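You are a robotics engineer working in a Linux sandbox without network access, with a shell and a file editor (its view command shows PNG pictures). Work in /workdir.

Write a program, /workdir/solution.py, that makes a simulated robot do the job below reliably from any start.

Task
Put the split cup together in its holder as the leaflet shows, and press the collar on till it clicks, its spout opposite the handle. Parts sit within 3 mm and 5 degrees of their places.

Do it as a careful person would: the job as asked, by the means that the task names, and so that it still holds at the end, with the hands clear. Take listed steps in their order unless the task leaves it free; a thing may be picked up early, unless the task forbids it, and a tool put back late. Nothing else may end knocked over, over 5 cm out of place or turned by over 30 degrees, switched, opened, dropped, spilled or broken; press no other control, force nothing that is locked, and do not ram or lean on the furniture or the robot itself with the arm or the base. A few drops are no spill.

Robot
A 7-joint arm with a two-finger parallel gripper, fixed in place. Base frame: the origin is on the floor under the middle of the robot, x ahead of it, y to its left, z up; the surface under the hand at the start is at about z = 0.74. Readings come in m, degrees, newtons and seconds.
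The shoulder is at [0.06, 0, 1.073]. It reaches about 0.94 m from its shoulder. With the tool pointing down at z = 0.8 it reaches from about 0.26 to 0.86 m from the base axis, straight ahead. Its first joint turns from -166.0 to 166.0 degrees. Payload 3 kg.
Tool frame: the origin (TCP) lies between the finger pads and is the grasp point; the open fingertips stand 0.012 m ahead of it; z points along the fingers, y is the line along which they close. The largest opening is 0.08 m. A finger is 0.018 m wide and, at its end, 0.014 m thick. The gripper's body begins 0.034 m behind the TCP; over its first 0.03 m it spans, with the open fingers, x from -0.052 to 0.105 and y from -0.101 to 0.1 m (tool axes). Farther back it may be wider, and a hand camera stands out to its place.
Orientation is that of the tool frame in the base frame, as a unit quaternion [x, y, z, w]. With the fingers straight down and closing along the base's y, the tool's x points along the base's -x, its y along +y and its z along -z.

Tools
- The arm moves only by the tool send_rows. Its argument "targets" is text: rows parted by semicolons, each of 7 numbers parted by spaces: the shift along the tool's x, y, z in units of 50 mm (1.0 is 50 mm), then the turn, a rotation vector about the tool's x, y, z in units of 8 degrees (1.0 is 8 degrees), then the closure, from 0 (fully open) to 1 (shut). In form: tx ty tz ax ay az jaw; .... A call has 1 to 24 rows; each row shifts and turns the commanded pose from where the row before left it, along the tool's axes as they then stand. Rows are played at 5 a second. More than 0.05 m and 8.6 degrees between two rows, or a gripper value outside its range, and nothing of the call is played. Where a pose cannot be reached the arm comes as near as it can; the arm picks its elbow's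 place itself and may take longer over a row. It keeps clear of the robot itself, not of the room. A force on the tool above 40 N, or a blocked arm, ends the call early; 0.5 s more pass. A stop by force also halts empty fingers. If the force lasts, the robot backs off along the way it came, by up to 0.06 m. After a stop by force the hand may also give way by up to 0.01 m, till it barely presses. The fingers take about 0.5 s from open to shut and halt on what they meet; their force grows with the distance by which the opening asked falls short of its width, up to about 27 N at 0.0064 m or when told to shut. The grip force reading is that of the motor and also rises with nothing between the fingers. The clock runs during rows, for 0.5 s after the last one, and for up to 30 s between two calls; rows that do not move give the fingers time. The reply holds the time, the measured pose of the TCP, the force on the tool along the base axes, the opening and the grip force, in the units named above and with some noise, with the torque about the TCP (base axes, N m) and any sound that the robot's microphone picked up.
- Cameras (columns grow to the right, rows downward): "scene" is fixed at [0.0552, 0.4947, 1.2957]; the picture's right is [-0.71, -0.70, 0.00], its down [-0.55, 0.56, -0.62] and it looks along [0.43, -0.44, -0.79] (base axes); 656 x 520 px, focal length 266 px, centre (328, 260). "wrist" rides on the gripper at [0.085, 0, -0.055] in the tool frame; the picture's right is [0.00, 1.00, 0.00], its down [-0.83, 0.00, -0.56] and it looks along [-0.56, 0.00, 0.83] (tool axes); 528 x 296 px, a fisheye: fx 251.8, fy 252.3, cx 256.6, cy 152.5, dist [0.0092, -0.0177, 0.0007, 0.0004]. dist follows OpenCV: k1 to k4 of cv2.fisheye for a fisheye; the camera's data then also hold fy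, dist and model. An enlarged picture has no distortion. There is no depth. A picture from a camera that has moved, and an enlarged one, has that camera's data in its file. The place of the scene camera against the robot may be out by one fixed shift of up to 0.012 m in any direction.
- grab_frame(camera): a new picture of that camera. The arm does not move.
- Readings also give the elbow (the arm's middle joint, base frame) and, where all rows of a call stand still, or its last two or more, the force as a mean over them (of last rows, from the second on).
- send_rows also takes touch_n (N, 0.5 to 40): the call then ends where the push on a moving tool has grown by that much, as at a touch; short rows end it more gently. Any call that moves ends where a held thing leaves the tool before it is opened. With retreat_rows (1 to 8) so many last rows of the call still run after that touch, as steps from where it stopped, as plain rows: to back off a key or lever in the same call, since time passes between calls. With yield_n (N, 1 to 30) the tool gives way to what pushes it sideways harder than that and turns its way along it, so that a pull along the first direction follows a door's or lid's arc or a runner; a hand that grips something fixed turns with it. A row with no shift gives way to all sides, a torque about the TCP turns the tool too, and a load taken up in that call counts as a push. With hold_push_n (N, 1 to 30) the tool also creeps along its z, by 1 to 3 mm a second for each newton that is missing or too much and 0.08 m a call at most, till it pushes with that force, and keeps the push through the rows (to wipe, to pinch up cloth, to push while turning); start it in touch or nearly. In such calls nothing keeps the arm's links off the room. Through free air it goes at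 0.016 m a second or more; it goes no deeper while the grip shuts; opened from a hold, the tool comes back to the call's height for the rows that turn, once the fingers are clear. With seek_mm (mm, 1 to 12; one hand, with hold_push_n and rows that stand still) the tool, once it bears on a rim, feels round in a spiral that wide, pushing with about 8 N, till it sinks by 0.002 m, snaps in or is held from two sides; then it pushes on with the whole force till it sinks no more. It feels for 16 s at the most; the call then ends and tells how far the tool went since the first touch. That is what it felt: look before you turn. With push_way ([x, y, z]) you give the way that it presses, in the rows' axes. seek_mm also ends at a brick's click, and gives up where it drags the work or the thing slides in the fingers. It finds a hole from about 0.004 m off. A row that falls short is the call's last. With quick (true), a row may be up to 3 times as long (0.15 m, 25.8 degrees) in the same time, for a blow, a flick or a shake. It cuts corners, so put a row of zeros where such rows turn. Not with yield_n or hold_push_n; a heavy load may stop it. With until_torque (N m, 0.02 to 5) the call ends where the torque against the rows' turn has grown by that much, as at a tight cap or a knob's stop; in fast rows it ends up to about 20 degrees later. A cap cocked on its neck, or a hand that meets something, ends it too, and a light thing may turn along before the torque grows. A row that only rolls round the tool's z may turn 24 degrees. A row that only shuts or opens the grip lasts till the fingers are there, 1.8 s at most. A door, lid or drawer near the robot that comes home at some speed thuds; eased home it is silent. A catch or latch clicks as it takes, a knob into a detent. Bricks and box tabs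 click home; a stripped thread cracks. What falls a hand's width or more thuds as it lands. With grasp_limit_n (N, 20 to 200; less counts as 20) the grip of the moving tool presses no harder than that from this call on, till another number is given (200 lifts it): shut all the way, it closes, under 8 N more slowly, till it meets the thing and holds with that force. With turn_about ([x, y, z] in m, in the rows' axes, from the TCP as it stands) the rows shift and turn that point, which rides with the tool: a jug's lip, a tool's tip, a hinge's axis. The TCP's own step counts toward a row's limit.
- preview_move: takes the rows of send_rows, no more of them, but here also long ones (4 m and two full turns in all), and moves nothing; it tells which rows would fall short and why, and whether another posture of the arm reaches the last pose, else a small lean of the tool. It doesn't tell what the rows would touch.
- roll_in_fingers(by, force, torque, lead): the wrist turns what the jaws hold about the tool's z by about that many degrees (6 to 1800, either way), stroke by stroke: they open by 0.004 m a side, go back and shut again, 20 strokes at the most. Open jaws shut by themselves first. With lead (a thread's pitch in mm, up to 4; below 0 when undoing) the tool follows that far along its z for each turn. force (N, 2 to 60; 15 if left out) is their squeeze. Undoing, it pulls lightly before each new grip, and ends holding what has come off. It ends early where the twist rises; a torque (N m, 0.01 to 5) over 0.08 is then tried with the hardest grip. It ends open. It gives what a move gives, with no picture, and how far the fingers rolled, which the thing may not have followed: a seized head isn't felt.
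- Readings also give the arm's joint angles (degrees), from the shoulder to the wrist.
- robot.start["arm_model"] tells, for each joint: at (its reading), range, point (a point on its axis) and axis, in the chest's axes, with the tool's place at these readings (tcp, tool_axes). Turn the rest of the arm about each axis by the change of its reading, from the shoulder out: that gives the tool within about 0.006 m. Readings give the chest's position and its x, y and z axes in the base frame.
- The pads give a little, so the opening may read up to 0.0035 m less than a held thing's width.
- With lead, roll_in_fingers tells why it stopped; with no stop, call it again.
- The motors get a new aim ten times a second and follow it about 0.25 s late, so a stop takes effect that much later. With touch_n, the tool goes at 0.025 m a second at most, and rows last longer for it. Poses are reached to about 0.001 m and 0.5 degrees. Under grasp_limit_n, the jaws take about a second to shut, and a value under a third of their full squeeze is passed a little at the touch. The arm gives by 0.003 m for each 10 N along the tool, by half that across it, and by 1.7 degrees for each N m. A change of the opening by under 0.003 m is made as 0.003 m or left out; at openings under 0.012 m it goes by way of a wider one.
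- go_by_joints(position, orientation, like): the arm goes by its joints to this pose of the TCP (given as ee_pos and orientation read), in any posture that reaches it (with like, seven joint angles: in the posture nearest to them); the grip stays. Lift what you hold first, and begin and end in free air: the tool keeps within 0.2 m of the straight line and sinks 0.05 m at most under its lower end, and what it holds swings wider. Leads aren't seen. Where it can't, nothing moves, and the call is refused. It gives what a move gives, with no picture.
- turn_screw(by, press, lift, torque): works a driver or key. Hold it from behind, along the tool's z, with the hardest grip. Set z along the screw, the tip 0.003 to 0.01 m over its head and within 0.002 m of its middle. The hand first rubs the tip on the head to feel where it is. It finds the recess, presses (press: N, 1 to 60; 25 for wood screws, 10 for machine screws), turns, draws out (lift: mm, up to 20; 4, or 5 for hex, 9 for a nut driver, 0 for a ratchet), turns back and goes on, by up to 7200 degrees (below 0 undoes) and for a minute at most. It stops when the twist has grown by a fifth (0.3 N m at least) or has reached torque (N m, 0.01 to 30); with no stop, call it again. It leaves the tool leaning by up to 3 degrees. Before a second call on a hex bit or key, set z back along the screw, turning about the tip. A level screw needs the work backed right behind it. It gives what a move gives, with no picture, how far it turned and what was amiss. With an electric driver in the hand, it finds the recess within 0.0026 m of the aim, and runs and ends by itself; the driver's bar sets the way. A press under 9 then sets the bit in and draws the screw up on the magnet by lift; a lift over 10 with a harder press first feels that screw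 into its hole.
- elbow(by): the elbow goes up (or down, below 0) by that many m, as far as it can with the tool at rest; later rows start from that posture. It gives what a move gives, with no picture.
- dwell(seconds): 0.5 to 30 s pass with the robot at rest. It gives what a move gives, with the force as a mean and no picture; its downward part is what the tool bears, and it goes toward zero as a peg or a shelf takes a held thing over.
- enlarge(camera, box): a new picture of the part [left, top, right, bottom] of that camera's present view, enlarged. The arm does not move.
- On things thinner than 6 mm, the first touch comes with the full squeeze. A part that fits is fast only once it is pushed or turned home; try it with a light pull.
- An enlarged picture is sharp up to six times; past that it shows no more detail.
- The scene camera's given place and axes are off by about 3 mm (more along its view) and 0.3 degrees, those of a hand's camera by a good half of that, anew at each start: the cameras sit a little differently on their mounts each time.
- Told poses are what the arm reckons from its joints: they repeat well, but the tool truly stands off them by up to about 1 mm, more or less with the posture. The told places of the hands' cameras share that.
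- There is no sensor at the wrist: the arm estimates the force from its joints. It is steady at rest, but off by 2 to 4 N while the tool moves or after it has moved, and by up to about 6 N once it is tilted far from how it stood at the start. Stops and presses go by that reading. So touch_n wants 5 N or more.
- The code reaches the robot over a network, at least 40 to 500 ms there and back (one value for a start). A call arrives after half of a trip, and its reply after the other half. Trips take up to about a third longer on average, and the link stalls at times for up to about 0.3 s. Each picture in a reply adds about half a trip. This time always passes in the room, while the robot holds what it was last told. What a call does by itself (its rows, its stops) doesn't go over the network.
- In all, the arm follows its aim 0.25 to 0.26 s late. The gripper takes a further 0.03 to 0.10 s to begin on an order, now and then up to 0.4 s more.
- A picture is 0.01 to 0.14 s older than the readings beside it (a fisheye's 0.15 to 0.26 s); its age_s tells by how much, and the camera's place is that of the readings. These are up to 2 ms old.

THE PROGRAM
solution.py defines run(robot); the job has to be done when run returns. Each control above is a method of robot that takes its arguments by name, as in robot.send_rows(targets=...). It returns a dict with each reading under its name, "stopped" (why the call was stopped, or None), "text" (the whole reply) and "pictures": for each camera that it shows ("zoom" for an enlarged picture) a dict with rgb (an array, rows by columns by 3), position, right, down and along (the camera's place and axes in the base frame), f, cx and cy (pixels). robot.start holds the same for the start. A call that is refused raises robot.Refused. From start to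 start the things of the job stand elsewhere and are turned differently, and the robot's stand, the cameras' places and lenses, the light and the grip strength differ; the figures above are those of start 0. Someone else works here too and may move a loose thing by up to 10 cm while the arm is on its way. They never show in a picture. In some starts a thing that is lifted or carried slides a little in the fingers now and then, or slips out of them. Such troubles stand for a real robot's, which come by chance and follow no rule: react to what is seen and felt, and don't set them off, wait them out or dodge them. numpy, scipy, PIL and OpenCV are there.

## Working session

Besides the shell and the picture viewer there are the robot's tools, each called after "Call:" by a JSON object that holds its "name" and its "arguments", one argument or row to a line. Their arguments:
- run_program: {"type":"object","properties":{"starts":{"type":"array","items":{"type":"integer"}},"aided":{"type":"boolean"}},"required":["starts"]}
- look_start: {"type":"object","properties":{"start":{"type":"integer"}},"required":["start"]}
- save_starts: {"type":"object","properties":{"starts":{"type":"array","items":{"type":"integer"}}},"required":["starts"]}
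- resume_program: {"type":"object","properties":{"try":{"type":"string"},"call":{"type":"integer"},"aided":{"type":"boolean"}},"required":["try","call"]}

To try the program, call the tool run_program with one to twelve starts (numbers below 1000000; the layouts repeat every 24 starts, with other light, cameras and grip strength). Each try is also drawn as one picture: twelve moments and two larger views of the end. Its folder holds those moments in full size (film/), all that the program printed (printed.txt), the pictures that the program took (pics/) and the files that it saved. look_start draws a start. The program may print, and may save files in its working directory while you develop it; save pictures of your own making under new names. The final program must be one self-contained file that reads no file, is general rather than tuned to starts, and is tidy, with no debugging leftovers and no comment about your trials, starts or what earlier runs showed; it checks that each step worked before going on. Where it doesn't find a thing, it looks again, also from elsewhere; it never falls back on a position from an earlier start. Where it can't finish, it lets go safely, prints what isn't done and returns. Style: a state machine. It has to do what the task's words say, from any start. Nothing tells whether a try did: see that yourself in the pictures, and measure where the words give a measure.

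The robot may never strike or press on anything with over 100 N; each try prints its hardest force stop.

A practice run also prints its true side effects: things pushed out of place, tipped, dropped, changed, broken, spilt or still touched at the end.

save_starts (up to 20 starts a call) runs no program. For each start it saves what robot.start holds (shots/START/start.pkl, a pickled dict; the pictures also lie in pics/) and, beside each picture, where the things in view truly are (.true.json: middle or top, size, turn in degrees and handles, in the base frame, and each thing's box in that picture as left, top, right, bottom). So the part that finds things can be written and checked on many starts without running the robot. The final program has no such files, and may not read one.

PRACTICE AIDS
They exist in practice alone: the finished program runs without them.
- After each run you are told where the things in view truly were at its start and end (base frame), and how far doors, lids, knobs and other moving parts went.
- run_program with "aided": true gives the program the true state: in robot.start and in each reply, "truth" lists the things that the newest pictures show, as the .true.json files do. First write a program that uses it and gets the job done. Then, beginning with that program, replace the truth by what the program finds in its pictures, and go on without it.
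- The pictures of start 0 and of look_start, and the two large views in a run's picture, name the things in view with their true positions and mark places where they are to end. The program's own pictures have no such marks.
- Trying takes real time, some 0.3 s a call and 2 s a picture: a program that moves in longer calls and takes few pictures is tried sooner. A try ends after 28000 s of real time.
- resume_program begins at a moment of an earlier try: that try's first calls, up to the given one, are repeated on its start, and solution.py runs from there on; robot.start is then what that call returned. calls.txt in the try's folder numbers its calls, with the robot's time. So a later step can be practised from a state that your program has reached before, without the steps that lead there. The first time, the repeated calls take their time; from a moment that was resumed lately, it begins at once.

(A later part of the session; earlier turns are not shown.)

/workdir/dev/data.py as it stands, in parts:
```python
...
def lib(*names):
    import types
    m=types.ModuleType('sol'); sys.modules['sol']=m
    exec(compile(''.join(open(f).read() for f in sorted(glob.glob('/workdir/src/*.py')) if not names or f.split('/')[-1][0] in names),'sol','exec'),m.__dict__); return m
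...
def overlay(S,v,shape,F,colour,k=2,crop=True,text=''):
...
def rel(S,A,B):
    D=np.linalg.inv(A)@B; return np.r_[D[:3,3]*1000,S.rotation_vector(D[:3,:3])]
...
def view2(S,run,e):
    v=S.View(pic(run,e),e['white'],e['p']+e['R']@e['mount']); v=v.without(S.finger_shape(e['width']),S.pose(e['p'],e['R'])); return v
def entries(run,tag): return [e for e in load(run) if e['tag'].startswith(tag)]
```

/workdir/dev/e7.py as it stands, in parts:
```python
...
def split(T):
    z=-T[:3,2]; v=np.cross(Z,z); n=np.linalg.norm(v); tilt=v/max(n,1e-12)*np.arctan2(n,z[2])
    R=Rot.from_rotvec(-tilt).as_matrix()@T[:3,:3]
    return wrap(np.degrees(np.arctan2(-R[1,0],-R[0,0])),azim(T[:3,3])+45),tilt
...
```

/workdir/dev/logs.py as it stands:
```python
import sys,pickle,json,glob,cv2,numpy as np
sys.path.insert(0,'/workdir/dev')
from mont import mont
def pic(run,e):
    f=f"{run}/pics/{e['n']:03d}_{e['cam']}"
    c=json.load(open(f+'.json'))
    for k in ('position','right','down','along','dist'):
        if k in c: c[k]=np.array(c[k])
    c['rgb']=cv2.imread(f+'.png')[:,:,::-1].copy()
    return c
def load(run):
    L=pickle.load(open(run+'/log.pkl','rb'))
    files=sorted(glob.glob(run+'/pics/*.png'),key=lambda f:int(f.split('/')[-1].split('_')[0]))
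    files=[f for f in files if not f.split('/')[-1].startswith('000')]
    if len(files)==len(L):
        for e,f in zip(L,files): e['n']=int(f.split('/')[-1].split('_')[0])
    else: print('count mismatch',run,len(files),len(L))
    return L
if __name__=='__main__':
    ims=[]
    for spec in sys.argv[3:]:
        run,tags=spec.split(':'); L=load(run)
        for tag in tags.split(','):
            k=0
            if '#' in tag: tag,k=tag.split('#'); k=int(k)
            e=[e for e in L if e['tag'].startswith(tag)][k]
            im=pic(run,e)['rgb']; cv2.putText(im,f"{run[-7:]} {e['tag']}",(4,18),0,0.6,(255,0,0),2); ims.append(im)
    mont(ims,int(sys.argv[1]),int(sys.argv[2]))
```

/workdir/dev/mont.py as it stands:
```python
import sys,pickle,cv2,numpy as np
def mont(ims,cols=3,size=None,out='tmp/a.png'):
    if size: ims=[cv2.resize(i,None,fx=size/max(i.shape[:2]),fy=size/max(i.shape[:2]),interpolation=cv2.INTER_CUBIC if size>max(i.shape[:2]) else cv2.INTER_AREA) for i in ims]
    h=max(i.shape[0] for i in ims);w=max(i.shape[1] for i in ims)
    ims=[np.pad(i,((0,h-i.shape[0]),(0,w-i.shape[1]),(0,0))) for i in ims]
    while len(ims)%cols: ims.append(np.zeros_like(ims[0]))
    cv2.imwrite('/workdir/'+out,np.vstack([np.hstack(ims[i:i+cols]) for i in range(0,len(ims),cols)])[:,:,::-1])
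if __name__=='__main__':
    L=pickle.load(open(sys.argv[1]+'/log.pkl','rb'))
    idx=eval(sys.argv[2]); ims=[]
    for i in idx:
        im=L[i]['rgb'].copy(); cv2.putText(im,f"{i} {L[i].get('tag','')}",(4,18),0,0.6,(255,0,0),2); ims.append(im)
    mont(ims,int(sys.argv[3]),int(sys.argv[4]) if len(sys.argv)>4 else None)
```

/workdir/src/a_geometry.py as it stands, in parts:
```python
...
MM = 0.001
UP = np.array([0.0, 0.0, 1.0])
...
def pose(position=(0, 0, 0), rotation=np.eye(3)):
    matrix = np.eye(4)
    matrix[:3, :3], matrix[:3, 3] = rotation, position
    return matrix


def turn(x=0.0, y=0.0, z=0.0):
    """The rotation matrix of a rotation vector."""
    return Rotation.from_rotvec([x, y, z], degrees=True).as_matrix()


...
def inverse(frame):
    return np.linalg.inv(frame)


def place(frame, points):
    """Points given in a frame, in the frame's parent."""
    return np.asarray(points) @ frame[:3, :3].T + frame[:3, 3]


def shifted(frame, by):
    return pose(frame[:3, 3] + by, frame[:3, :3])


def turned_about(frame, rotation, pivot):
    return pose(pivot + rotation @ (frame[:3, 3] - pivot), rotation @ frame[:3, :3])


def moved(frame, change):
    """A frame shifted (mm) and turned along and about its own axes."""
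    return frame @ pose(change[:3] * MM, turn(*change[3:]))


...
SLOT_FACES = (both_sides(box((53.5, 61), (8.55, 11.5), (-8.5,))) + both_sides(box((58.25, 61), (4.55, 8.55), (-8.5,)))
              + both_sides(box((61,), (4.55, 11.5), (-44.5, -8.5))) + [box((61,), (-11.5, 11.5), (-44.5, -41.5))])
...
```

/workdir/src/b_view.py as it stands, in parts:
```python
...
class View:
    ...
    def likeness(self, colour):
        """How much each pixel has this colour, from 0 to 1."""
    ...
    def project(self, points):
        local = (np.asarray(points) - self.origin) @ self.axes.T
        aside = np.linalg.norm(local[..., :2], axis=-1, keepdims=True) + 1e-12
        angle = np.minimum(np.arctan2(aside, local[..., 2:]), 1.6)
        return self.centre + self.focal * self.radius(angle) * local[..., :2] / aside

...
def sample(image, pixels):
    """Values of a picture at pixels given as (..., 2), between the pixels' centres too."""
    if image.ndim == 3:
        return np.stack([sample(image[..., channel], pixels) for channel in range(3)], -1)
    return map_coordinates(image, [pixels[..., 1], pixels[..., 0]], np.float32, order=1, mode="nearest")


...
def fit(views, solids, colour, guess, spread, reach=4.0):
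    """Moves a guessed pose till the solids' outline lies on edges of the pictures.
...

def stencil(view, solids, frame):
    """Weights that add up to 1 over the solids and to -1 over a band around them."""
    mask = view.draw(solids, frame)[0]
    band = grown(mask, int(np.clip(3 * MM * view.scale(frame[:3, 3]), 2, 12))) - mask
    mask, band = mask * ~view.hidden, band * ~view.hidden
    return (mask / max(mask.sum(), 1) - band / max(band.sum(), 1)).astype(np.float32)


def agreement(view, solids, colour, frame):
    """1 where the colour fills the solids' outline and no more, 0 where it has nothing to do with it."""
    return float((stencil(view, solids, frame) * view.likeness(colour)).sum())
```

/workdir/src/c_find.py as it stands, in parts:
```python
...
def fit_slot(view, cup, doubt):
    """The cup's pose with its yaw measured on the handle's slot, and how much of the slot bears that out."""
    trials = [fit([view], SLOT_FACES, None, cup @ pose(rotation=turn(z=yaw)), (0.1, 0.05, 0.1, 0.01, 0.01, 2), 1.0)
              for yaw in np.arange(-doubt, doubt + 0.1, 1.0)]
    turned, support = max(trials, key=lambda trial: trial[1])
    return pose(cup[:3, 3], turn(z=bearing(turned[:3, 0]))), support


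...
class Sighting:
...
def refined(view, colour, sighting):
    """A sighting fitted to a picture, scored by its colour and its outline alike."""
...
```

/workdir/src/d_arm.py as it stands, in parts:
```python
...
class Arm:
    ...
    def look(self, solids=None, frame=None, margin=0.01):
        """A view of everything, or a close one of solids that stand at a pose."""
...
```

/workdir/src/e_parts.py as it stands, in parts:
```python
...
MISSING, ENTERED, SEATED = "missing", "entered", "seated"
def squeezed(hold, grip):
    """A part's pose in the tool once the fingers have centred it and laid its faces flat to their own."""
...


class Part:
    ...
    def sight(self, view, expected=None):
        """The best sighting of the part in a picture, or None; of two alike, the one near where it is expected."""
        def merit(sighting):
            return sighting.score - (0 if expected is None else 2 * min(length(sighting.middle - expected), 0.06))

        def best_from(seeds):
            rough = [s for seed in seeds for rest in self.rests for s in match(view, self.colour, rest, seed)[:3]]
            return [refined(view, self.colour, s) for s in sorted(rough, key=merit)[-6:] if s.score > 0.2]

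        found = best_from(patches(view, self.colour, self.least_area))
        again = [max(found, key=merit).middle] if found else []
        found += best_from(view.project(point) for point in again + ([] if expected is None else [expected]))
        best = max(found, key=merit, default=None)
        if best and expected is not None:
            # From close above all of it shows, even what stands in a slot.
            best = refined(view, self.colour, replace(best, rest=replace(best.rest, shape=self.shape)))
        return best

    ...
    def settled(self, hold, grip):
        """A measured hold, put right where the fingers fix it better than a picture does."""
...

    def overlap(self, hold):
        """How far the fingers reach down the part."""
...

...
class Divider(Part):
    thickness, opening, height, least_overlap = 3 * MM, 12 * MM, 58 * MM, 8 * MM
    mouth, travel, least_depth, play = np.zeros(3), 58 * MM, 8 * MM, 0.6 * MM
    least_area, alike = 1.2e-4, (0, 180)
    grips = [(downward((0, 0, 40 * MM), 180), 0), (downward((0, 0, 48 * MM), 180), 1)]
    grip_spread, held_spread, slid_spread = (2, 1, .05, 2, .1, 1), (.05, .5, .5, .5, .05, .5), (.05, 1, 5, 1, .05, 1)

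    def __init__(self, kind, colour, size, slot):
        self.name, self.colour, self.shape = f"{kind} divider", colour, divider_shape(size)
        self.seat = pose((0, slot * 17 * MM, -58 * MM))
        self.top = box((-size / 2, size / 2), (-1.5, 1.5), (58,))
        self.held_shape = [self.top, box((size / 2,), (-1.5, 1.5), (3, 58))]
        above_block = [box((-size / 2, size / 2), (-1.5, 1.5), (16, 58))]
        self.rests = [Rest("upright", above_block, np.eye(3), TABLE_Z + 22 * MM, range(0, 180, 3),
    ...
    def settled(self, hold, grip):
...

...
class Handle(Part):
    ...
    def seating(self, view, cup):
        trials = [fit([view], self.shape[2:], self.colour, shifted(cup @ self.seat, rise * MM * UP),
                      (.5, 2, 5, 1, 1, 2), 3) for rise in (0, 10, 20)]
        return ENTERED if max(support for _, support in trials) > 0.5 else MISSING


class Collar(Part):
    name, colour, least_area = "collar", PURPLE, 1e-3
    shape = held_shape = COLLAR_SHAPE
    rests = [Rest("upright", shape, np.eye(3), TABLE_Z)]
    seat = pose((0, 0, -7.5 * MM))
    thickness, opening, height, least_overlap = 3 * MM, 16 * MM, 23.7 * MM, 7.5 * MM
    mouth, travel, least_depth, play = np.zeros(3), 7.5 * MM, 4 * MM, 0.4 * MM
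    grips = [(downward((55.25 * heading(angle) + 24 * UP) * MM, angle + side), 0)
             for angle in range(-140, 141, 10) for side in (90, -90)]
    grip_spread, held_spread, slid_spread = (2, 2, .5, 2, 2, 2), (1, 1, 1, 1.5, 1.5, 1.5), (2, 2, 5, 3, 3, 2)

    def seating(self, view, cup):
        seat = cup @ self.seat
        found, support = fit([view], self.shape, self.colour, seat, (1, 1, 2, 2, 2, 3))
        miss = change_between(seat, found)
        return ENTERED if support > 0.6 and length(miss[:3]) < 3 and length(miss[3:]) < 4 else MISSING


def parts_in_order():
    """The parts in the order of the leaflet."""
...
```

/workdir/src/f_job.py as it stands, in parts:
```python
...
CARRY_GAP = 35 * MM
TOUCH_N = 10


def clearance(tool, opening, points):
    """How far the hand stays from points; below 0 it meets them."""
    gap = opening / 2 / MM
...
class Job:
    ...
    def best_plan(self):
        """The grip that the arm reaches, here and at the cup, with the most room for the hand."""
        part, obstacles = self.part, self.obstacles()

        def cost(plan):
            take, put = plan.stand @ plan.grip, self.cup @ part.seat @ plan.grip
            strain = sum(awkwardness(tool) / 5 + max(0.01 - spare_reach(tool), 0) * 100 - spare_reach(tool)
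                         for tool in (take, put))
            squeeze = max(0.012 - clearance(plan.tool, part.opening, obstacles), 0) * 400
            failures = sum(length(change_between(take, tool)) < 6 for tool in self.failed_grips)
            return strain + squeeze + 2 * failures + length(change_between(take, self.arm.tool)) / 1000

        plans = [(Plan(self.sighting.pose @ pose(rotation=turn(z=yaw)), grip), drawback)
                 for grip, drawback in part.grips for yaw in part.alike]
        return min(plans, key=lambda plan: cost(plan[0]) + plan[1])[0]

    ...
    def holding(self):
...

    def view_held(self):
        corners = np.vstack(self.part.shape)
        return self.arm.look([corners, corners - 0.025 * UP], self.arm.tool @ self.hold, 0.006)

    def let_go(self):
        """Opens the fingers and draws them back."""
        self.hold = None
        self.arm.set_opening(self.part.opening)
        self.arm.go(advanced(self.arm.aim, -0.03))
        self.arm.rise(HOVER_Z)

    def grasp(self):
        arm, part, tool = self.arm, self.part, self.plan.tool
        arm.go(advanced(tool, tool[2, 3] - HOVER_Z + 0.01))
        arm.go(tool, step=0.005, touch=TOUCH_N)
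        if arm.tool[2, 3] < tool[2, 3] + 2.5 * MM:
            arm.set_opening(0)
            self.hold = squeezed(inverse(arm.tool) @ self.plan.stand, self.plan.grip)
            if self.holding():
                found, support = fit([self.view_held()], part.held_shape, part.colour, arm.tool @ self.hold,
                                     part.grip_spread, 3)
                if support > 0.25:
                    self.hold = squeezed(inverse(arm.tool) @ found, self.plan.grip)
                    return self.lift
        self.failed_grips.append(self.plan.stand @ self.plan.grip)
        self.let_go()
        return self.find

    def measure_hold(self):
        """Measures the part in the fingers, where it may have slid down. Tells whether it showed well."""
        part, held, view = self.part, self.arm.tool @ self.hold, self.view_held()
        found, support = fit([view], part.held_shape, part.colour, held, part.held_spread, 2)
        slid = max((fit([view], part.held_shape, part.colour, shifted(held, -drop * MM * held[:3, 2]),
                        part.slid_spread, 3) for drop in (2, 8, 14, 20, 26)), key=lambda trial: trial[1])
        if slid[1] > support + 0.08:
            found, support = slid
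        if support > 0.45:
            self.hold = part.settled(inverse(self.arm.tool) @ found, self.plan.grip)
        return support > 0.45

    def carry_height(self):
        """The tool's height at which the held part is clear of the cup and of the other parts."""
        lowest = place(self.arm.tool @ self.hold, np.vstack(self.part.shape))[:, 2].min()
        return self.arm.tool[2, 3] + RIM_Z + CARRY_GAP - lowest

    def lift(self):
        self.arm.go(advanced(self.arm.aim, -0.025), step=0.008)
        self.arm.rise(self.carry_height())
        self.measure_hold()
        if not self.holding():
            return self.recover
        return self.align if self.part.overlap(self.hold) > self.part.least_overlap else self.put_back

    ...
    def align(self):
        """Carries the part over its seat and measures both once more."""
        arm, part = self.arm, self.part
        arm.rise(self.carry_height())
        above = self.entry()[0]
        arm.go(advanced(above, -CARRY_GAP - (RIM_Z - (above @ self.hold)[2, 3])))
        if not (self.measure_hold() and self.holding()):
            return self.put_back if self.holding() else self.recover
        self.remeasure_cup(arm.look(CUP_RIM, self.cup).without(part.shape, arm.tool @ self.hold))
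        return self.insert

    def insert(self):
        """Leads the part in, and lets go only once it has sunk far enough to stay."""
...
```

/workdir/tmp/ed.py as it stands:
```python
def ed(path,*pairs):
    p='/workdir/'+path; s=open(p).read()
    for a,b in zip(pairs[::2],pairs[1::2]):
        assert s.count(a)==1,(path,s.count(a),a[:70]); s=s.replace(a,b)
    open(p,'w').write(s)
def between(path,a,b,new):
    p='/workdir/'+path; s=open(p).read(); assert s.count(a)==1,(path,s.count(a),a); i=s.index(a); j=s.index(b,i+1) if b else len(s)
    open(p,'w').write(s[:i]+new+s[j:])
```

```bash
cd /workdir; cat > tmp/s4.py <<'EOF'
import sys,glob; sys.path.insert(0,'dev')
from data import *
S=lib()
P={p.name[:3]:p for p in S.parts_in_order()}
for run in ['runs/024_start43','runs/024_start38','runs/024_start45']:
    L=load(run); last=None
    for i,e in enumerate(L):
        t=e['tag'].split()
        if t[0] in('lift','align') and t[-1]=='divider' and e['tag']!=last and i<(24 if '43' in run else 40) and t[1]!=('long' if '45' not in run else 'x'):
            p=P[t[1][:3]]; v=view2(S,run,e); T=S.pose(e['p'],e['R']); h=S.squeezed(e['hold'],p.grips[0][0]); held=T@h
            f,s=S.fit([v],p.held_shape,p.colour,held,p.held_spread,2)
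            R=[(f,s)]+[S.fit([v],p.held_shape,p.colour,S.shifted(held,-d*S.MM*held[:3,2]),p.slid_spread,3) for d in (2,8,14,20,26)]
            print(run[-2:],e['tag'][:9],*['%.1f/%.2f/%.2f'%(p.overlap(S.inverse(T)@f)*1000,s,S.agreement(v,p.held_shape,p.colour,f)) for f,s in R])
        last=e['tag']
EOF
python3 tmp/s4.py
```

```text
43 lift medi 30.1/0.44/0.77 23.9/0.50/0.70 23.1/0.51/0.71 10.2/0.51/0.72 10.2/0.52/0.71 10.2/0.52/0.71
43 align med 21.2/0.51/0.72 26.5/0.60/0.83 11.5/0.57/0.71 11.5/0.57/0.70 11.4/0.57/0.70 -2.3/0.39/0.58
38 lift medi 29.6/0.92/0.87 29.6/0.91/0.87 29.6/0.91/0.87 29.6/0.91/0.87 21.9/0.71/0.85 14.5/0.57/0.79
38 align med 29.6/0.96/0.91 29.5/0.96/0.91 29.5/0.95/0.91 29.5/0.95/0.91 29.5/0.95/0.91 20.4/0.68/0.88
38 lift medi 30.0/0.71/0.80 19.3/0.89/0.87 19.3/0.89/0.87 19.3/0.89/0.87 19.2/0.88/0.87 12.4/0.70/0.87
38 align med 19.1/0.99/0.90 18.9/0.98/0.90 18.9/0.98/0.90 18.9/0.98/0.90 18.9/0.98/0.90 18.9/0.98/0.90
38 lift shor 30.5/0.79/0.72 30.5/0.79/0.72 20.5/0.53/0.70 16.3/0.43/0.71 14.3/0.44/0.72 3.9/0.45/0.72
38 align sho 30.3/0.85/0.71 30.3/0.85/0.71 22.6/0.58/0.70 19.6/0.53/0.69 10.6/0.48/0.73 7.9/0.46/0.73
38 lift shor 30.4/0.65/0.68 22.3/0.80/0.73 22.3/0.81/0.73 22.3/0.80/0.73 16.1/0.52/0.74 4.4/0.51/0.76
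38 align sho 22.1/0.92/0.78 22.1/0.91/0.78 14.9/0.59/0.76 7.8/0.55/0.77 3.8/0.48/0.75 10.9/0.52/0.76
45 lift long 30.4/0.56/0.72 17.7/0.86/0.80 17.6/0.84/0.80 17.6/0.88/0.80 17.6/0.81/0.81 17.5/0.88/0.80
45 align lon 18.0/0.83/0.78 18.2/0.90/0.78 18.2/0.88/0.78 18.1/0.78/0.78 18.1/0.88/0.78 -2.1/0.29/0.75
45 lift medi 30.6/0.82/0.87 30.6/0.81/0.87 30.5/0.81/0.87 30.5/0.83/0.87 22.4/0.67/0.83 18.9/0.55/0.81
45 align med 30.5/0.92/0.87 30.4/0.92/0.87 30.4/0.88/0.87 30.4/0.88/0.87 30.4/0.87/0.87 8.6/0.37/0.69
45 lift medi 30.3/0.92/0.87 30.3/0.91/0.87 30.2/0.92/0.87 30.2/0.92/0.87 23.4/0.73/0.85 20.6/0.70/0.84
45 align med 30.3/0.91/0.89 30.3/0.91/0.89 30.3/0.91/0.89 30.3/0.94/0.89 30.3/0.91/0.89 16.7/0.54/0.80
45 lift shor 29.9/0.85/0.74 29.9/0.85/0.74 21.5/0.58/0.73 15.8/0.45/0.73 11.1/0.42/0.75 7.4/0.44/0.78
45 align sho 30.3/0.79/0.69 30.3/0.82/0.69 21.9/0.57/0.67 16.7/0.43/0.67 13.4/0.45/0.70 9.4/0.43/0.73
45 lift shor 30.1/0.83/0.74 30.0/0.83/0.75 21.7/0.60/0.73 17.2/0.46/0.73 11.7/0.43/0.76 10.4/0.43/0.77
```

```bash
cd /workdir; cat > tmp/s5.py <<'EOF'
import sys,glob; sys.path.insert(0,'dev')
from data import *
S=lib()
p=S.parts_in_order()[1]; run='runs/024_start43'; ims=[]
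for tag in ('grasp medium','lift medium','align medium'):
    e=entries(run,tag)[0]; v=view2(S,run,e); T=S.pose(e['p'],e['R']); h=S.squeezed(entries(run,'lift medium')[0]['hold'],p.grips[0][0]); held=T@h
    print(e['white'])
    ims.append(overlay(S,v,p.held_shape,held,p.colour,crop=False)[:520,330:680])
    ims.append(cv2.resize(np.dstack([np.uint8(v.likeness(p.colour)*255)]*3),None,fx=2,fy=2)[:520,330:680])
    q=v.project(S.place(held,np.array([[46,0,z] for z in (4,8,15,30,50)])*1e-3)); print(S.sample(v.hsv,q).round(2).tolist())
cv2.imwrite('tmp/a.png',np.hstack(ims)[:,:,::-1])
EOF
python3 tmp/s5.py
```

```text
[1.05 1.02 0.93]
[[170.17999267578125, 0.3400000035762787, 0.46000000834465027], [173.72999572753906, 0.38999998569488525, 0.4399999976158142], [177.39999389648438, 0.41999998688697815, 0.4300000071525574], [177.10000610351562, 0.5099999904632568, 0.44999998807907104], [187.86000061035156, 0.6499999761581421, 0.6800000071525574]]
[1.05 1.02 0.93]
[[177.3699951171875, 0.38999998569488525, 0.3499999940395355], [177.0800018310547, 0.4300000071525574, 0.3499999940395355], [181.1199951171875, 0.46000000834465027, 0.3400000035762787], [183.25999450683594, 0.5799999833106995, 0.33000001311302185], [188.6300048828125, 0.6200000047683716, 0.5299999713897705]]
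[1.05 1.02 0.93]
[[167.1199951171875, 0.3499999940395355, 0.36000001430511475], [170.3800048828125, 0.36000001430511475, 0.3499999940395355], [173.44000244140625, 0.4300000071525574, 0.33000001311302185], [175.94000244140625, 0.5099999904632568, 0.33000001311302185], [184.82000732421875, 0.7099999785423279, 0.30000001192092896]]
```

View /workdir/tmp/a.png

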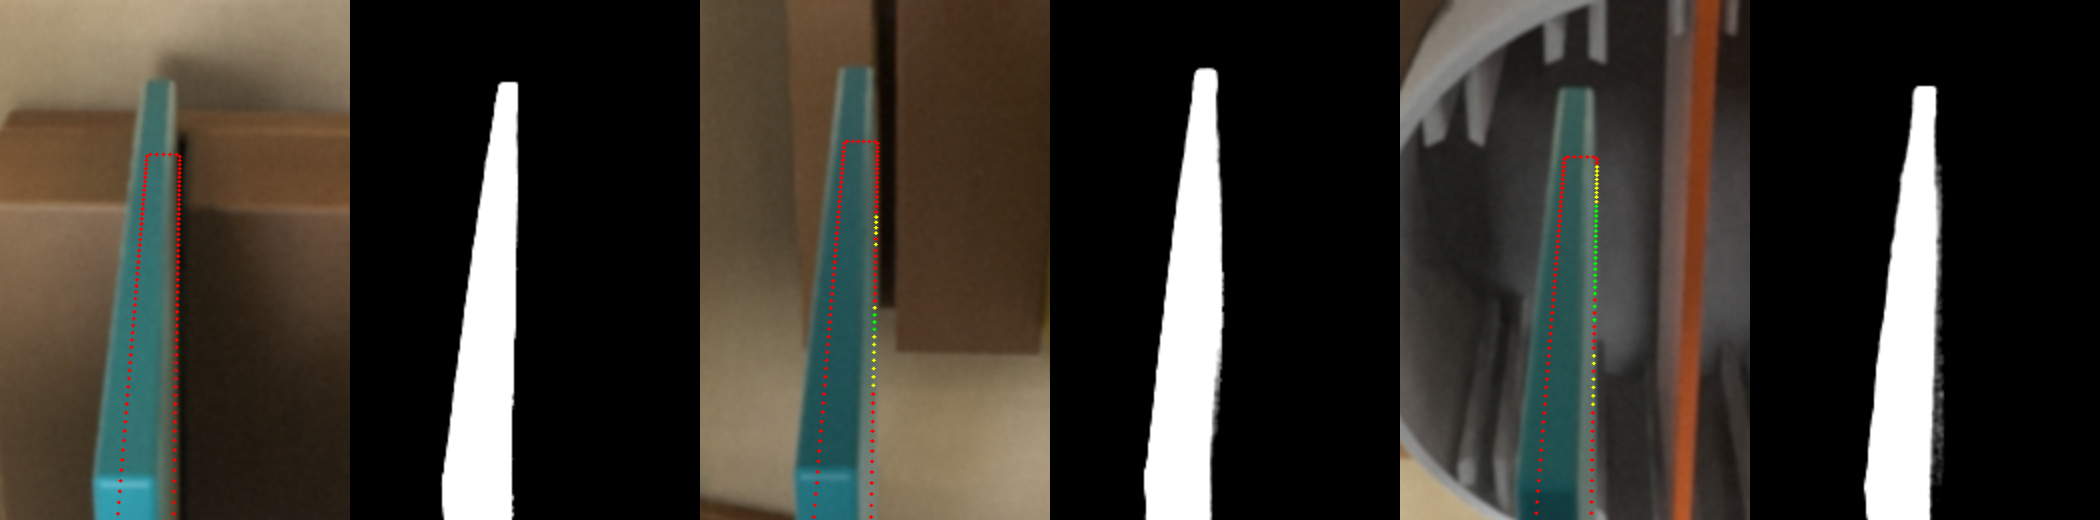

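```bash
cd /workdir; cat > tmp/s6.py <<'EOF'
import sys,glob; sys.path.insert(0,'dev')
from data import *
S=lib()
p=S.parts_in_order()[1]; run='runs/024_start43'; ims=[]
e=entries(run,'approach medium')[0]; v=view2(S,run,e)
s=p.sight(v,np.array([.382,.476,.783])); print(s.middle,s.score)
T=S.pose([.382,.475,.746],S.turn(z=146))
for F in (s.pose,T):
    ims.append(overlay(S,v,p.shape,F,p.colour,crop=False,k=1))
for dx in (-8,-4,0,4,8):
    for sh in (p.shape,p.held_shape):
        f,sup=S.fit([v],sh,p.colour,S.moved(s.pose,np.array([dx,0,0,0,0,0.])),p.rests[0].spread); print(dx,rel(S,T,f),round(sup,2),round(S.agreement(v,sh,p.colour,f),2))
ims.append(np.dstack([np.uint8(v.likeness(p.colour)*255)]*3))
cv2.imwrite('tmp/a.png',np.hstack(ims)[:,:,::-1])
EOF
python3 tmp/s6.py
```

```text
[0.38 0.47 0.77] 0.6611271435995325
-8 [-4.66  1.36 -0.01  0.8  -0.    0.47] 0.41 0.8
-8 [ 0.75  0.36 -0.02 -0.02 -0.01  0.64] 0.81 0.86
-4 [ 0.75  0.63 -0.02  0.13 -0.01  0.42] 0.65 0.73
-4 [ 0.76  0.36 -0.02 -0.02 -0.01  0.64] 0.81 0.86
0 [ 0.76  0.63 -0.02  0.13 -0.01  0.42] 0.65 0.73
0 [ 0.77  0.36 -0.02 -0.02 -0.01  0.64] 0.81 0.86
4 [ 0.78  0.63 -0.01  0.13 -0.01  0.42] 0.65 0.73
4 [ 0.78  0.36 -0.02 -0.02 -0.01  0.64] 0.81 0.86
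8 [ 0.79  0.62 -0.01  0.13 -0.01  0.42] 0.65 0.73
8 [ 0.79  0.36 -0.01 -0.02 -0.01  0.64] 0.81 0.86
```

View /workdir/tmp/a.png

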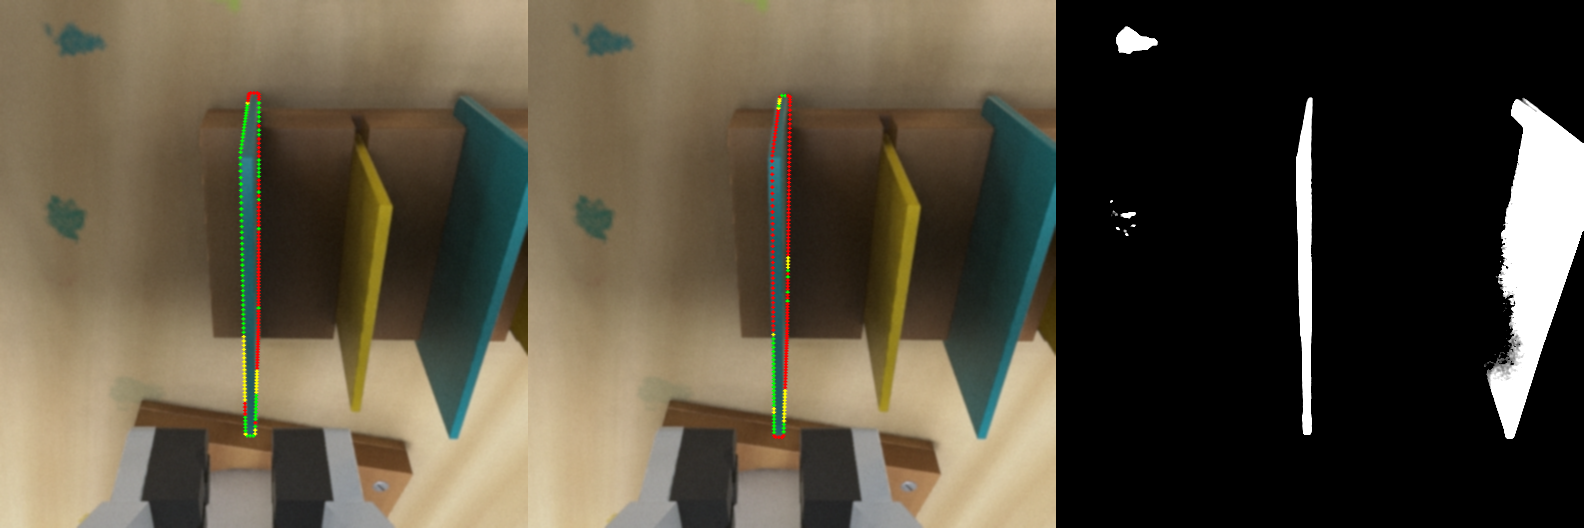

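```bash
cd /workdir; cat > tmp/p1.py <<'EOF'
import sys; sys.path.insert(0,'/workdir/tmp')
from ed import *
ed('src/b_view.py','''def stencil(view''','''def best_fit(view, solids, colour, guesses, spread, reach=3.0):
    """The best of the fits that begin at several guesses."""
    return max((fit([view], solids, colour, guess, spread, reach) for guess in guesses), key=lambda trial: trial[1])


def stencil(view''')
between('src/c_find.py','''    trials = [fit([view], SLOT_FACES''','''    return pose(cup[:3, 3], turn(z=bearing''','''    guesses = [spun(cup, yaw) for yaw in range(-doubt, doubt + 1)]
    turned, support = best_fit(view, SLOT_FACES, None, guesses, (0.1, 0.05, 0.1, 0.01, 0.01, 2), 1.0)
''')
ed('src/a_geometry.py','''def turned_about(''','''def spun(frame, yaw):
    """A frame turned about its own z."""
    return frame @ pose(rotation=turn(z=yaw))


def turned_about(''')
ed('src/e_parts.py','''            best = refined(view, self.colour, replace(best, rest=replace(best.rest, shape=self.shape)))
''','''            closer = [Sighting(replace(best.rest, shape=shape), spun(best.pose, yaw), 0)
                      for shape in (self.shape, self.held_shape) for yaw in self.alike]
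            best = max((refined(view, self.colour, s) for s in closer), key=merit)
''')
between('src/e_parts.py','''        trials = [fit([view], self.shape[2:]''','''

class Collar''','''        guesses = [shifted(cup @ self.seat, rise * MM * UP) for rise in (0, 10, 20)]
        support = best_fit(view, self.shape[2:], self.colour, guesses, (.5, 2, 5, 1, 1, 2))[1]
        return ENTERED if support > 0.5 else MISSING
''')
ed('src/f_job.py','self.sighting.pose @ pose(rotation=turn(z=yaw))','spun(self.sighting.pose, yaw)')
between('src/f_job.py','''            if self.holding():
                found, support = fit([self.view_held()]''','''        self.failed_grips.append''','''            if self.holding() and self.measure_hold(part.grip_spread, part.grip_spread, GRIP_ERRORS) > 0.25:
                self.hold = squeezed(self.hold, self.plan.grip)
                return self.lift
''')
between('src/f_job.py','    def measure_hold(self):','    def carry_height','''    def measure_hold(self, spread, wider_spread, shifts):
        """Measures the part in the fingers, where it may be off by one of the shifts. Tells how well it showed."""
        arm, part = self.arm, self.part
        corners = np.vstack(part.shape)
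        view = arm.look([corners, corners - 0.025 * UP], arm.tool @ self.hold, 0.006)
        found, support = fit([view], part.held_shape, part.colour, arm.tool @ self.hold, spread, 2.5)
        guesses = [arm.tool @ shifted(self.hold, shift) for shift in shifts]
        elsewhere = best_fit(view, part.held_shape, part.colour, guesses, wider_spread)
        if elsewhere[1] > support + 0.08:
            found, support = elsewhere
        if support > LEAST_SUPPORT:
            self.hold = part.settled(inverse(arm.tool) @ found, self.plan.grip)
        return support

    def measure_slide(self):
        return self.measure_hold(self.part.held_spread, self.part.slid_spread, SLIDES) > LEAST_SUPPORT

''')
between('src/f_job.py','    def view_held(self):','    def let_go','')
ed('src/f_job.py','        self.measure_hold()\n','        self.measure_slide()\n','(self.measure_hold() and','(self.measure_slide() and',
'TOUCH_N = 10\n','''TOUCH_N = 10
LEAST_SUPPORT = 0.45
GRIP_ERRORS = [np.array([x, 0, 0]) * MM for x in (-7, -3, 3, 7)]
SLIDES = [np.array([0, 0, z]) * MM for z in (2, 8, 14, 20, 26)]
''')
ed('src/e_parts.py','(2, 1, .05, 2, .1, 1), (.05, .5, .5, .5, .05, .5), (.05, 1, 5, 1, .05, 1)','(2, 1, .05, 2, .1, 1), (.05, 1, .5, 1, .05, 1), (.05, 1, 5, 1, .05, 1)')
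EOF
python3 tmp/p1.py; dev/build.sh
```

```text
1215 solution.py
```

Call:
{"name": "run_program", "arguments": {
  "starts": [43,111,112,113,114,115,116,117,118,119,120,121]
}}

```text
start 43: the program ran to its end; ended at 330 s after 202 calls; force stops 0; side effects: none; picture: runs/026_start43/film.png
truly, at the start (base frame, m): short divider middle [0.435, 0.555, 0.775], turned -34.0 degrees; medium divider middle [0.382, 0.475, 0.775], turned -34.0 degrees; long divider middle [0.452, 0.582, 0.775], turned -34.0 degrees; medium divider middle [0.417, 0.528, 0.775], turned -34.0 degrees; short divider middle [0.399, 0.502, 0.775], turned -34.0 degrees; slide-in handle middle [0.528, 0.128, 0.756], turned -60.0 degrees; spout collar middle [0.672, 0.242, 0.752], turned 77.0 degrees; split cup body middle [0.528, 0.373, 0.777], turned -45.0 degrees
truly, at the end (base frame, m): short divider middle [0.549, 0.4, 0.779], turned 135.0 degrees; medium divider middle [0.537, 0.388, 0.779], turned 135.0 degrees; long divider middle [0.525, 0.376, 0.779], turned -45.0 degrees; medium divider middle [0.513, 0.365, 0.779], turned 135.0 degrees; short divider middle [0.501, 0.353, 0.779], turned 134.0 degrees; slide-in handle middle [0.579, 0.322, 0.782], turned -45.0 degrees; spout collar middle [0.522, 0.379, 0.812], turned -45.0 degrees; split cup body middle [0.528, 0.374, 0.777], turned -45.0 degrees; slotted block middle [0.417, 0.528, 0.751], turned -33.0 degrees; split cup leaflet middle [0.71, 0.588, 0.873], turned -38.0 degrees
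Done: the dividers and the handle are in their seats, and the collar has clicked. END t330 calls 202

start 111: the program ran to its end; ended at 295 s after 187 calls; force stops 0; side effects: none; picture: runs/026_start111/film.png
truly, at the start (base frame, m): short divider middle [0.532, 0.596, 0.775], turned -8.0 degrees; medium divider middle [0.52, 0.5, 0.775], turned -8.0 degrees; long divider middle [0.536, 0.627, 0.775], turned -8.0 degrees; medium divider middle [0.528, 0.564, 0.775], turned -8.0 degrees; short divider middle [0.524, 0.532, 0.775], turned -8.0 degrees; slide-in handle middle [0.705, 0.483, 0.756], turned 159.0 degrees; spout collar middle [0.681, 0.2, 0.752], turned -39.0 degrees
truly, at the end (base frame, m): short divider middle [0.655, 0.435, 0.779], turned 135.0 degrees; medium divider middle [0.643, 0.424, 0.779], turned 135.0 degrees; long divider middle [0.631, 0.412, 0.779], turned 135.0 degrees; medium divider middle [0.619, 0.4, 0.779], turned 135.0 degrees; short divider middle [0.607, 0.388, 0.779], turned 135.0 degrees; slide-in handle middle [0.685, 0.357, 0.782], turned -45.0 degrees; spout collar middle [0.628, 0.415, 0.812], turned -46.0 degrees; split cup body middle [0.634, 0.409, 0.777], turned -45.0 degrees; slotted block middle [0.528, 0.564, 0.751], turned -8.0 degrees; split cup leaflet middle [0.828, 0.571, 0.873], turned -43.0 degrees
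Done: the dividers and the handle are in their seats, and the collar has clicked. END t295 calls 187

start 112: the program ran to its end; ended at 289 s after 196 calls; force stops 0; side effects: none; picture: runs/026_start112/film.png
truly, at the start (base frame, m): short divider middle [0.797, 0.129, 0.775], turned -96.0 degrees; medium divider middle [0.702, 0.139, 0.775], turned -96.0 degrees; long divider middle [0.829, 0.125, 0.775], turned -96.0 degrees; medium divider middle [0.765, 0.132, 0.775], turned -96.0 degrees; short divider middle [0.733, 0.135, 0.775], turned -96.0 degrees; slide-in handle middle [0.603, 0.112, 0.756], turned 52.0 degrees; spout collar middle [0.883, -0.226, 0.752], turned 66.0 degrees
truly, at the end (base frame, m): short divider middle [0.821, -0.055, 0.779], turned -90.0 degrees; medium divider middle [0.804, -0.055, 0.779], turned -90.0 degrees; long divider middle [0.787, -0.055, 0.779], turned -90.0 degrees; medium divider middle [0.77, -0.056, 0.779], turned -90.0 degrees; short divider middle [0.753, -0.056, 0.779], turned -90.0 degrees; slide-in handle middle [0.788, -0.132, 0.782], turned -90.0 degrees; spout collar middle [0.787, -0.051, 0.812], turned -90.0 degrees; split cup body middle [0.787, -0.06, 0.777], turned -90.0 degrees; slotted block middle [0.762, 0.133, 0.751], turned -95.0 degrees; split cup leaflet middle [1.085, -0.062, 0.873], turned -93.0 degrees
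Done: the dividers and the handle are in their seats, and the collar has clicked. END t289 calls 196

start 113: the program ran to its end; ended at 282 s after 193 calls; force stops 0; side effects: none; picture: runs/026_start113/film.png
truly, at the start (base frame, m): short divider middle [0.375, 0.523, 0.775], turned -46.0 degrees; medium divider middle [0.306, 0.456, 0.775], turned -46.0 degrees; long divider middle [0.398, 0.545, 0.775], turned -46.0 degrees; medium divider middle [0.352, 0.501, 0.775], turned -46.0 degrees; short divider middle [0.329, 0.478, 0.775], turned -46.0 degrees; slide-in handle middle [0.539, 0.519, 0.756], turned 96.0 degrees; spout collar middle [0.606, 0.3, 0.752], turned -104.0 degrees; slotted block middle [0.352, 0.501, 0.751], turned -46.0 degrees; split cup body middle [0.492, 0.408, 0.777], turned -45.0 degrees; pouring strainer middle [0.093, 0.581, 0.757], turned -45.0 degrees; drip tray middle [0.217, 0.705, 0.747], turned -45.0 degrees
truly, at the end (base frame, m): short divider middle [0.514, 0.436, 0.779], turned -45.0 degrees; medium divider middle [0.501, 0.423, 0.779], turned -45.0 degrees; long divider middle [0.489, 0.412, 0.779], turned -44.0 degrees; medium divider middle [0.478, 0.399, 0.779], turned -45.0 degrees; short divider middle [0.466, 0.387, 0.779], turned -45.0 degrees; slide-in handle middle [0.545, 0.358, 0.782], turned -45.0 degrees; spout collar middle [0.487, 0.414, 0.812], turned -45.0 degrees; split cup body middle [0.493, 0.408, 0.777], turned -45.0 degrees; slotted block middle [0.352, 0.5, 0.751], turned -46.0 degrees; split cup leaflet middle [0.7, 0.62, 0.873], turned -37.0 degrees
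Done: the dividers and the handle are in their seats, and the collar has clicked. END t282 calls 193

start 114: the program ran to its end; ended at 314 s after 197 calls; force stops 0; side effects: none; picture: runs/026_start114/film.png
truly, at the start (base frame, m): short divider middle [0.429, 0.51, 0.775], turned -15.0 degrees; medium divider middle [0.404, 0.417, 0.775], turned -15.0 degrees; long divider middle [0.437, 0.541, 0.775], turned -15.0 degrees; medium divider middle [0.42, 0.479, 0.775], turned -15.0 degrees; short divider middle [0.412, 0.448, 0.775], turned -15.0 degrees; slide-in handle middle [0.501, 0.218, 0.756], turned 145.0 degrees; spout collar middle [0.728, 0.251, 0.752], turned -94.0 degrees; pouring strainer middle [0.2, 0.546, 0.757], turned -45.0 degrees; small white canvas middle [0.093, 0.751, 0.748], turned -45.0 degrees; slotted block middle [0.42, 0.479, 0.751], turned -15.0 degrees
truly, at the end (base frame, m): short divider middle [0.619, 0.401, 0.779], turned 136.0 degrees; medium divider middle [0.608, 0.389, 0.779], turned 136.0 degrees; long divider middle [0.595, 0.377, 0.779], turned 136.0 degrees; medium divider middle [0.584, 0.365, 0.779], turned 135.0 degrees; short divider middle [0.572, 0.353, 0.779], turned 136.0 degrees; slide-in handle middle [0.651, 0.323, 0.782], turned -44.0 degrees; spout collar middle [0.593, 0.379, 0.812], turned -44.0 degrees; split cup body middle [0.599, 0.374, 0.777], turned -44.0 degrees; slotted block middle [0.421, 0.48, 0.751], turned -15.0 degrees; split cup leaflet middle [0.807, 0.531, 0.873], turned -39.0 degrees
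Done: the dividers and the handle are in their seats, and the collar has clicked. END t314 calls 197

start 115: the program ran to its end; ended at 302 s after 194 calls; force stops 0; side effects: none; picture: runs/026_start115/film.png
truly, at the start (base frame, m): short divider middle [0.435, 0.555, 0.775], turned -34.0 degrees; medium divider middle [0.382, 0.475, 0.775], turned -34.0 degrees; long divider middle [0.452, 0.582, 0.775], turned -34.0 degrees; medium divider middle [0.417, 0.528, 0.775], turned -34.0 degrees; short divider middle [0.399, 0.502, 0.775], turned -34.0 degrees; slide-in handle middle [0.528, 0.128, 0.756], turned -60.0 degrees; spout collar middle [0.672, 0.242, 0.752], turned 77.0 degrees; split cup body middle [0.528, 0.373, 0.777], turned -45.0 degrees; slotted block middle [0.417, 0.528, 0.751], turned -34.0 degrees
truly, at the end (base frame, m): short divider middle [0.55, 0.4, 0.779], turned 135.0 degrees; medium divider middle [0.536, 0.389, 0.779], turned 135.0 degrees; long divider middle [0.525, 0.376, 0.779], turned 135.0 degrees; medium divider middle [0.513, 0.364, 0.779], turned 134.0 degrees; short divider middle [0.501, 0.353, 0.779], turned 135.0 degrees; slide-in handle middle [0.579, 0.322, 0.782], turned -45.0 degrees; spout collar middle [0.522, 0.379, 0.812], turned -45.0 degrees; split cup body middle [0.528, 0.374, 0.777], turned -45.0 degrees; slotted block middle [0.417, 0.529, 0.751], turned -34.0 degrees; split cup leaflet middle [0.71, 0.588, 0.873], turned -38.0 degrees
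Done: the dividers and the handle are in their seats, and the collar has clicked. END t302 calls 194

start 116: the program ran to its end; ended at 25 s after 21 calls; force stops 0; side effects: none; picture: runs/026_start116/film.png
truly, at the start (base frame, m): short divider middle [-0.006, 0.709, 0.775], turned 6.0 degrees; medium divider middle [0.004, 0.613, 0.775], turned 6.0 degrees; long divider middle [-0.01, 0.741, 0.775], turned 6.0 degrees; medium divider middle [-0.003, 0.677, 0.775], turned 6.0 degrees; short divider middle [0.001, 0.645, 0.775], turned 6.0 degrees; slide-in handle middle [0.183, 0.517, 0.756], turned 23.0 degrees; spout collar middle [0.322, 0.69, 0.752], turned 166.0 degrees; pouring strainer middle [-0.245, 0.527, 0.757], turned 0.0 degrees
truly, at the end (base frame, m): short divider middle [-0.006, 0.709, 0.775], turned 6.0 degrees; medium divider middle [0.004, 0.613, 0.775], turned 6.0 degrees; long divider middle [-0.01, 0.741, 0.775], turned 6.0 degrees; medium divider middle [-0.003, 0.677, 0.775], turned 6.0 degrees; short divider middle [0.001, 0.645, 0.775], turned 6.0 degrees; slide-in handle middle [0.183, 0.517, 0.756], turned 23.0 degrees; spout collar middle [0.322, 0.69, 0.752], turned 166.0 degrees; slotted block middle [-0.003, 0.677, 0.751], turned 6.0 degrees; split cup body middle [0.159, 0.687, 0.777], turned 0.0 degrees; pouring strainer middle [-0.245, 0.527, 0.757], turned 0.0 degrees; drip tray middle [-0.245, 0.702, 0.747], turned 0.0 degrees
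Not done: long divider, medium divider, medium divider, short divider, short divider, handle, collar END t25 calls 17

start 117: the program ran to its end; ended at 367 s after 204 calls; force stops 0; side effects: none; picture: runs/026_start117/film.png
truly, at the start (base frame, m): short divider middle [0.403, 0.579, 0.775], turned -43.0 degrees; medium divider middle [0.337, 0.51, 0.775], turned -43.0 degrees; long divider middle [0.425, 0.603, 0.775], turned -43.0 degrees; medium divider middle [0.381, 0.556, 0.775], turned -43.0 degrees; short divider middle [0.359, 0.533, 0.775], turned -43.0 degrees; slide-in handle middle [0.375, 0.36, 0.756], turned -123.0 degrees; spout collar middle [0.66, 0.295, 0.752], turned -150.0 degrees; pouring strainer middle [0.093, 0.581, 0.757], turned -45.0 degrees; small white canvas middle [-0.013, 0.786, 0.748], turned -45.0 degrees; drip tray middle [0.217, 0.705, 0.747], turned -45.0 degrees
truly, at the end (base frame, m): short divider middle [0.514, 0.436, 0.779], turned -44.0 degrees; medium divider middle [0.502, 0.424, 0.779], turned -44.0 degrees; long divider middle [0.489, 0.412, 0.779], turned -44.0 degrees; medium divider middle [0.477, 0.4, 0.779], turned -44.0 degrees; short divider middle [0.466, 0.387, 0.779], turned -44.0 degrees; slide-in handle middle [0.545, 0.359, 0.782], turned -44.0 degrees; spout collar middle [0.486, 0.415, 0.812], turned -44.0 degrees; split cup body middle [0.492, 0.409, 0.777], turned -44.0 degrees; slotted block middle [0.381, 0.556, 0.751], turned -43.0 degrees; split cup leaflet middle [0.675, 0.604, 0.873], turned -53.0 degrees
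Done: the dividers and the handle are in their seats, and the collar has clicked. END t367 calls 204

start 118: the program ran to its end; ended at 301 s after 203 calls; force stops 0; side effects: none; picture: runs/026_start118/film.png
truly, at the start (base frame, m): short divider middle [0.382, 0.447, 0.775], turned -21.0 degrees; medium divider middle [0.349, 0.357, 0.775], turned -21.0 degrees; long divider middle [0.394, 0.477, 0.775], turned -21.0 degrees; medium divider middle [0.371, 0.417, 0.775], turned -21.0 degrees; short divider middle [0.36, 0.387, 0.775], turned -21.0 degrees; slide-in handle middle [0.468, 0.209, 0.756], turned -5.0 degrees; spout collar middle [0.633, 0.244, 0.752], turned 60.0 degrees; pouring strainer middle [0.129, 0.546, 0.757], turned -45.0 degrees; slotted block middle [0.371, 0.417, 0.751], turned -21.0 degrees
truly, at the end (base frame, m): short divider middle [0.501, 0.352, 0.779], turned 135.0 degrees; medium divider middle [0.537, 0.389, 0.779], turned 135.0 degrees; long divider middle [0.525, 0.376, 0.779], turned 135.0 degrees; medium divider middle [0.513, 0.364, 0.779], turned 135.0 degrees; short divider middle [0.549, 0.401, 0.779], turned 135.0 degrees; slide-in handle middle [0.58, 0.322, 0.782], turned -45.0 degrees; spout collar middle [0.522, 0.379, 0.812], turned -45.0 degrees; split cup body middle [0.528, 0.373, 0.777], turned -45.0 degrees; slotted block middle [0.371, 0.416, 0.751], turned -21.0 degrees; split cup leaflet middle [0.744, 0.549, 0.873], turned -31.0 degrees
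Done: the dividers and the handle are in their seats, and the collar has clicked. END t301 calls 203

start 119: the program ran to its end; ended at 342 s after 198 calls; force stops 0; side effects: none; picture: runs/026_start119/film.png
truly, at the start (base frame, m): short divider middle [0.019, 0.709, 0.775], turned 29.0 degrees; medium divider middle [0.065, 0.624, 0.775], turned 29.0 degrees; long divider middle [0.004, 0.737, 0.775], turned 29.0 degrees; medium divider middle [0.035, 0.681, 0.775], turned 29.0 degrees; short divider middle [0.05, 0.653, 0.775], turned 29.0 degrees; slide-in handle middle [0.393, 0.503, 0.756], turned -64.0 degrees; spout collar middle [0.376, 0.697, 0.752], turned -161.0 degrees; split cup body middle [0.209, 0.637, 0.777], turned 0.0 degrees
truly, at the end (base frame, m): short divider middle [0.205, 0.672, 0.779], turned 179.0 degrees; medium divider middle [0.204, 0.654, 0.779], turned 179.0 degrees; long divider middle [0.205, 0.638, 0.779], turned 179.0 degrees; medium divider middle [0.205, 0.62, 0.779], turned 179.0 degrees; short divider middle [0.204, 0.603, 0.779], turned 179.0 degrees; slide-in handle middle [0.282, 0.637, 0.782], turned -1.0 degrees; spout collar middle [0.201, 0.638, 0.812], turned -1.0 degrees; split cup body middle [0.209, 0.637, 0.777], turned -1.0 degrees; slotted block middle [0.035, 0.681, 0.751], turned 29.0 degrees; split cup leaflet middle [0.184, 0.934, 0.873], turned -5.0 degrees
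Done: the dividers and the handle are in their seats, and the collar has clicked. END t342 calls 198

start 120: the program ran to its end; ended at 340 s after 193 calls; force stops 0; side effects: none; picture: runs/026_start120/film.png
truly, at the start (base frame, m): short divider middle [0.355, 0.499, 0.775], turned -53.0 degrees; medium divider middle [0.279, 0.44, 0.775], turned -53.0 degrees; long divider middle [0.381, 0.518, 0.775], turned -53.0 degrees; medium divider middle [0.33, 0.479, 0.775], turned -53.0 degrees; short divider middle [0.304, 0.46, 0.775], turned -53.0 degrees; slide-in handle middle [0.503, 0.245, 0.756], turned -30.0 degrees; spout collar middle [0.593, 0.287, 0.752], turned -47.0 degrees; split cup body middle [0.457, 0.373, 0.777], turned -45.0 degrees; slotted block middle [0.33, 0.479, 0.751], turned -53.0 degrees
truly, at the end (base frame, m): short divider middle [0.431, 0.352, 0.779], turned -44.0 degrees; medium divider middle [0.465, 0.389, 0.779], turned -44.0 degrees; long divider middle [0.455, 0.376, 0.779], turned -44.0 degrees; medium divider middle [0.443, 0.364, 0.779], turned -44.0 degrees; short divider middle [0.478, 0.401, 0.779], turned -44.0 degrees; slide-in handle middle [0.51, 0.323, 0.782], turned -44.0 degrees; spout collar middle [0.452, 0.379, 0.812], turned -43.0 degrees; split cup body middle [0.457, 0.374, 0.777], turned -44.0 degrees; slotted block middle [0.331, 0.48, 0.751], turned -53.0 degrees; split cup leaflet middle [0.648, 0.547, 0.873], turned -39.0 degrees
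Done: the dividers and the handle are in their seats, and the collar has clicked. END t339 calls 193

start 121: the program ran to its end; ended at 320 s after 209 calls; force stops 0; side effects: none; picture: runs/026_start121/film.png
truly, at the start (base frame, m): short divider middle [0.018, 0.774, 0.775], turned -9.0 degrees; medium divider middle [0.003, 0.679, 0.775], turned -9.0 degrees; long divider middle [0.023, 0.805, 0.775], turned -9.0 degrees; medium divider middle [0.013, 0.742, 0.775], turned -9.0 degrees; short divider middle [0.008, 0.711, 0.775], turned -9.0 degrees; slide-in handle middle [0.328, 0.603, 0.756], turned 172.0 degrees; spout collar middle [0.383, 0.771, 0.752], turned -176.0 degrees; pouring strainer middle [-0.195, 0.627, 0.757], turned 0.0 degrees; slotted block middle [0.013, 0.742, 0.751], turned -9.0 degrees
truly, at the end (base frame, m): short divider middle [0.205, 0.754, 0.779], turned 1.0 degrees; medium divider middle [0.206, 0.804, 0.779], turned 0.0 degrees; long divider middle [0.205, 0.787, 0.779], turned 1.0 degrees; medium divider middle [0.205, 0.77, 0.779], turned 1.0 degrees; short divider middle [0.204, 0.821, 0.779], turned 1.0 degrees; slide-in handle middle [0.282, 0.788, 0.782], turned 1.0 degrees; spout collar middle [0.201, 0.787, 0.812], turned 1.0 degrees; split cup body middle [0.209, 0.788, 0.777], turned 1.0 degrees; split cup leaflet middle [0.215, 1.03, 0.873], turned 15.0 degrees; slotted block middle [0.013, 0.742, 0.751], turned -9.0 degrees
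Done: the dividers and the handle are in their seats, and the collar has clicked. END t320 calls 209
```

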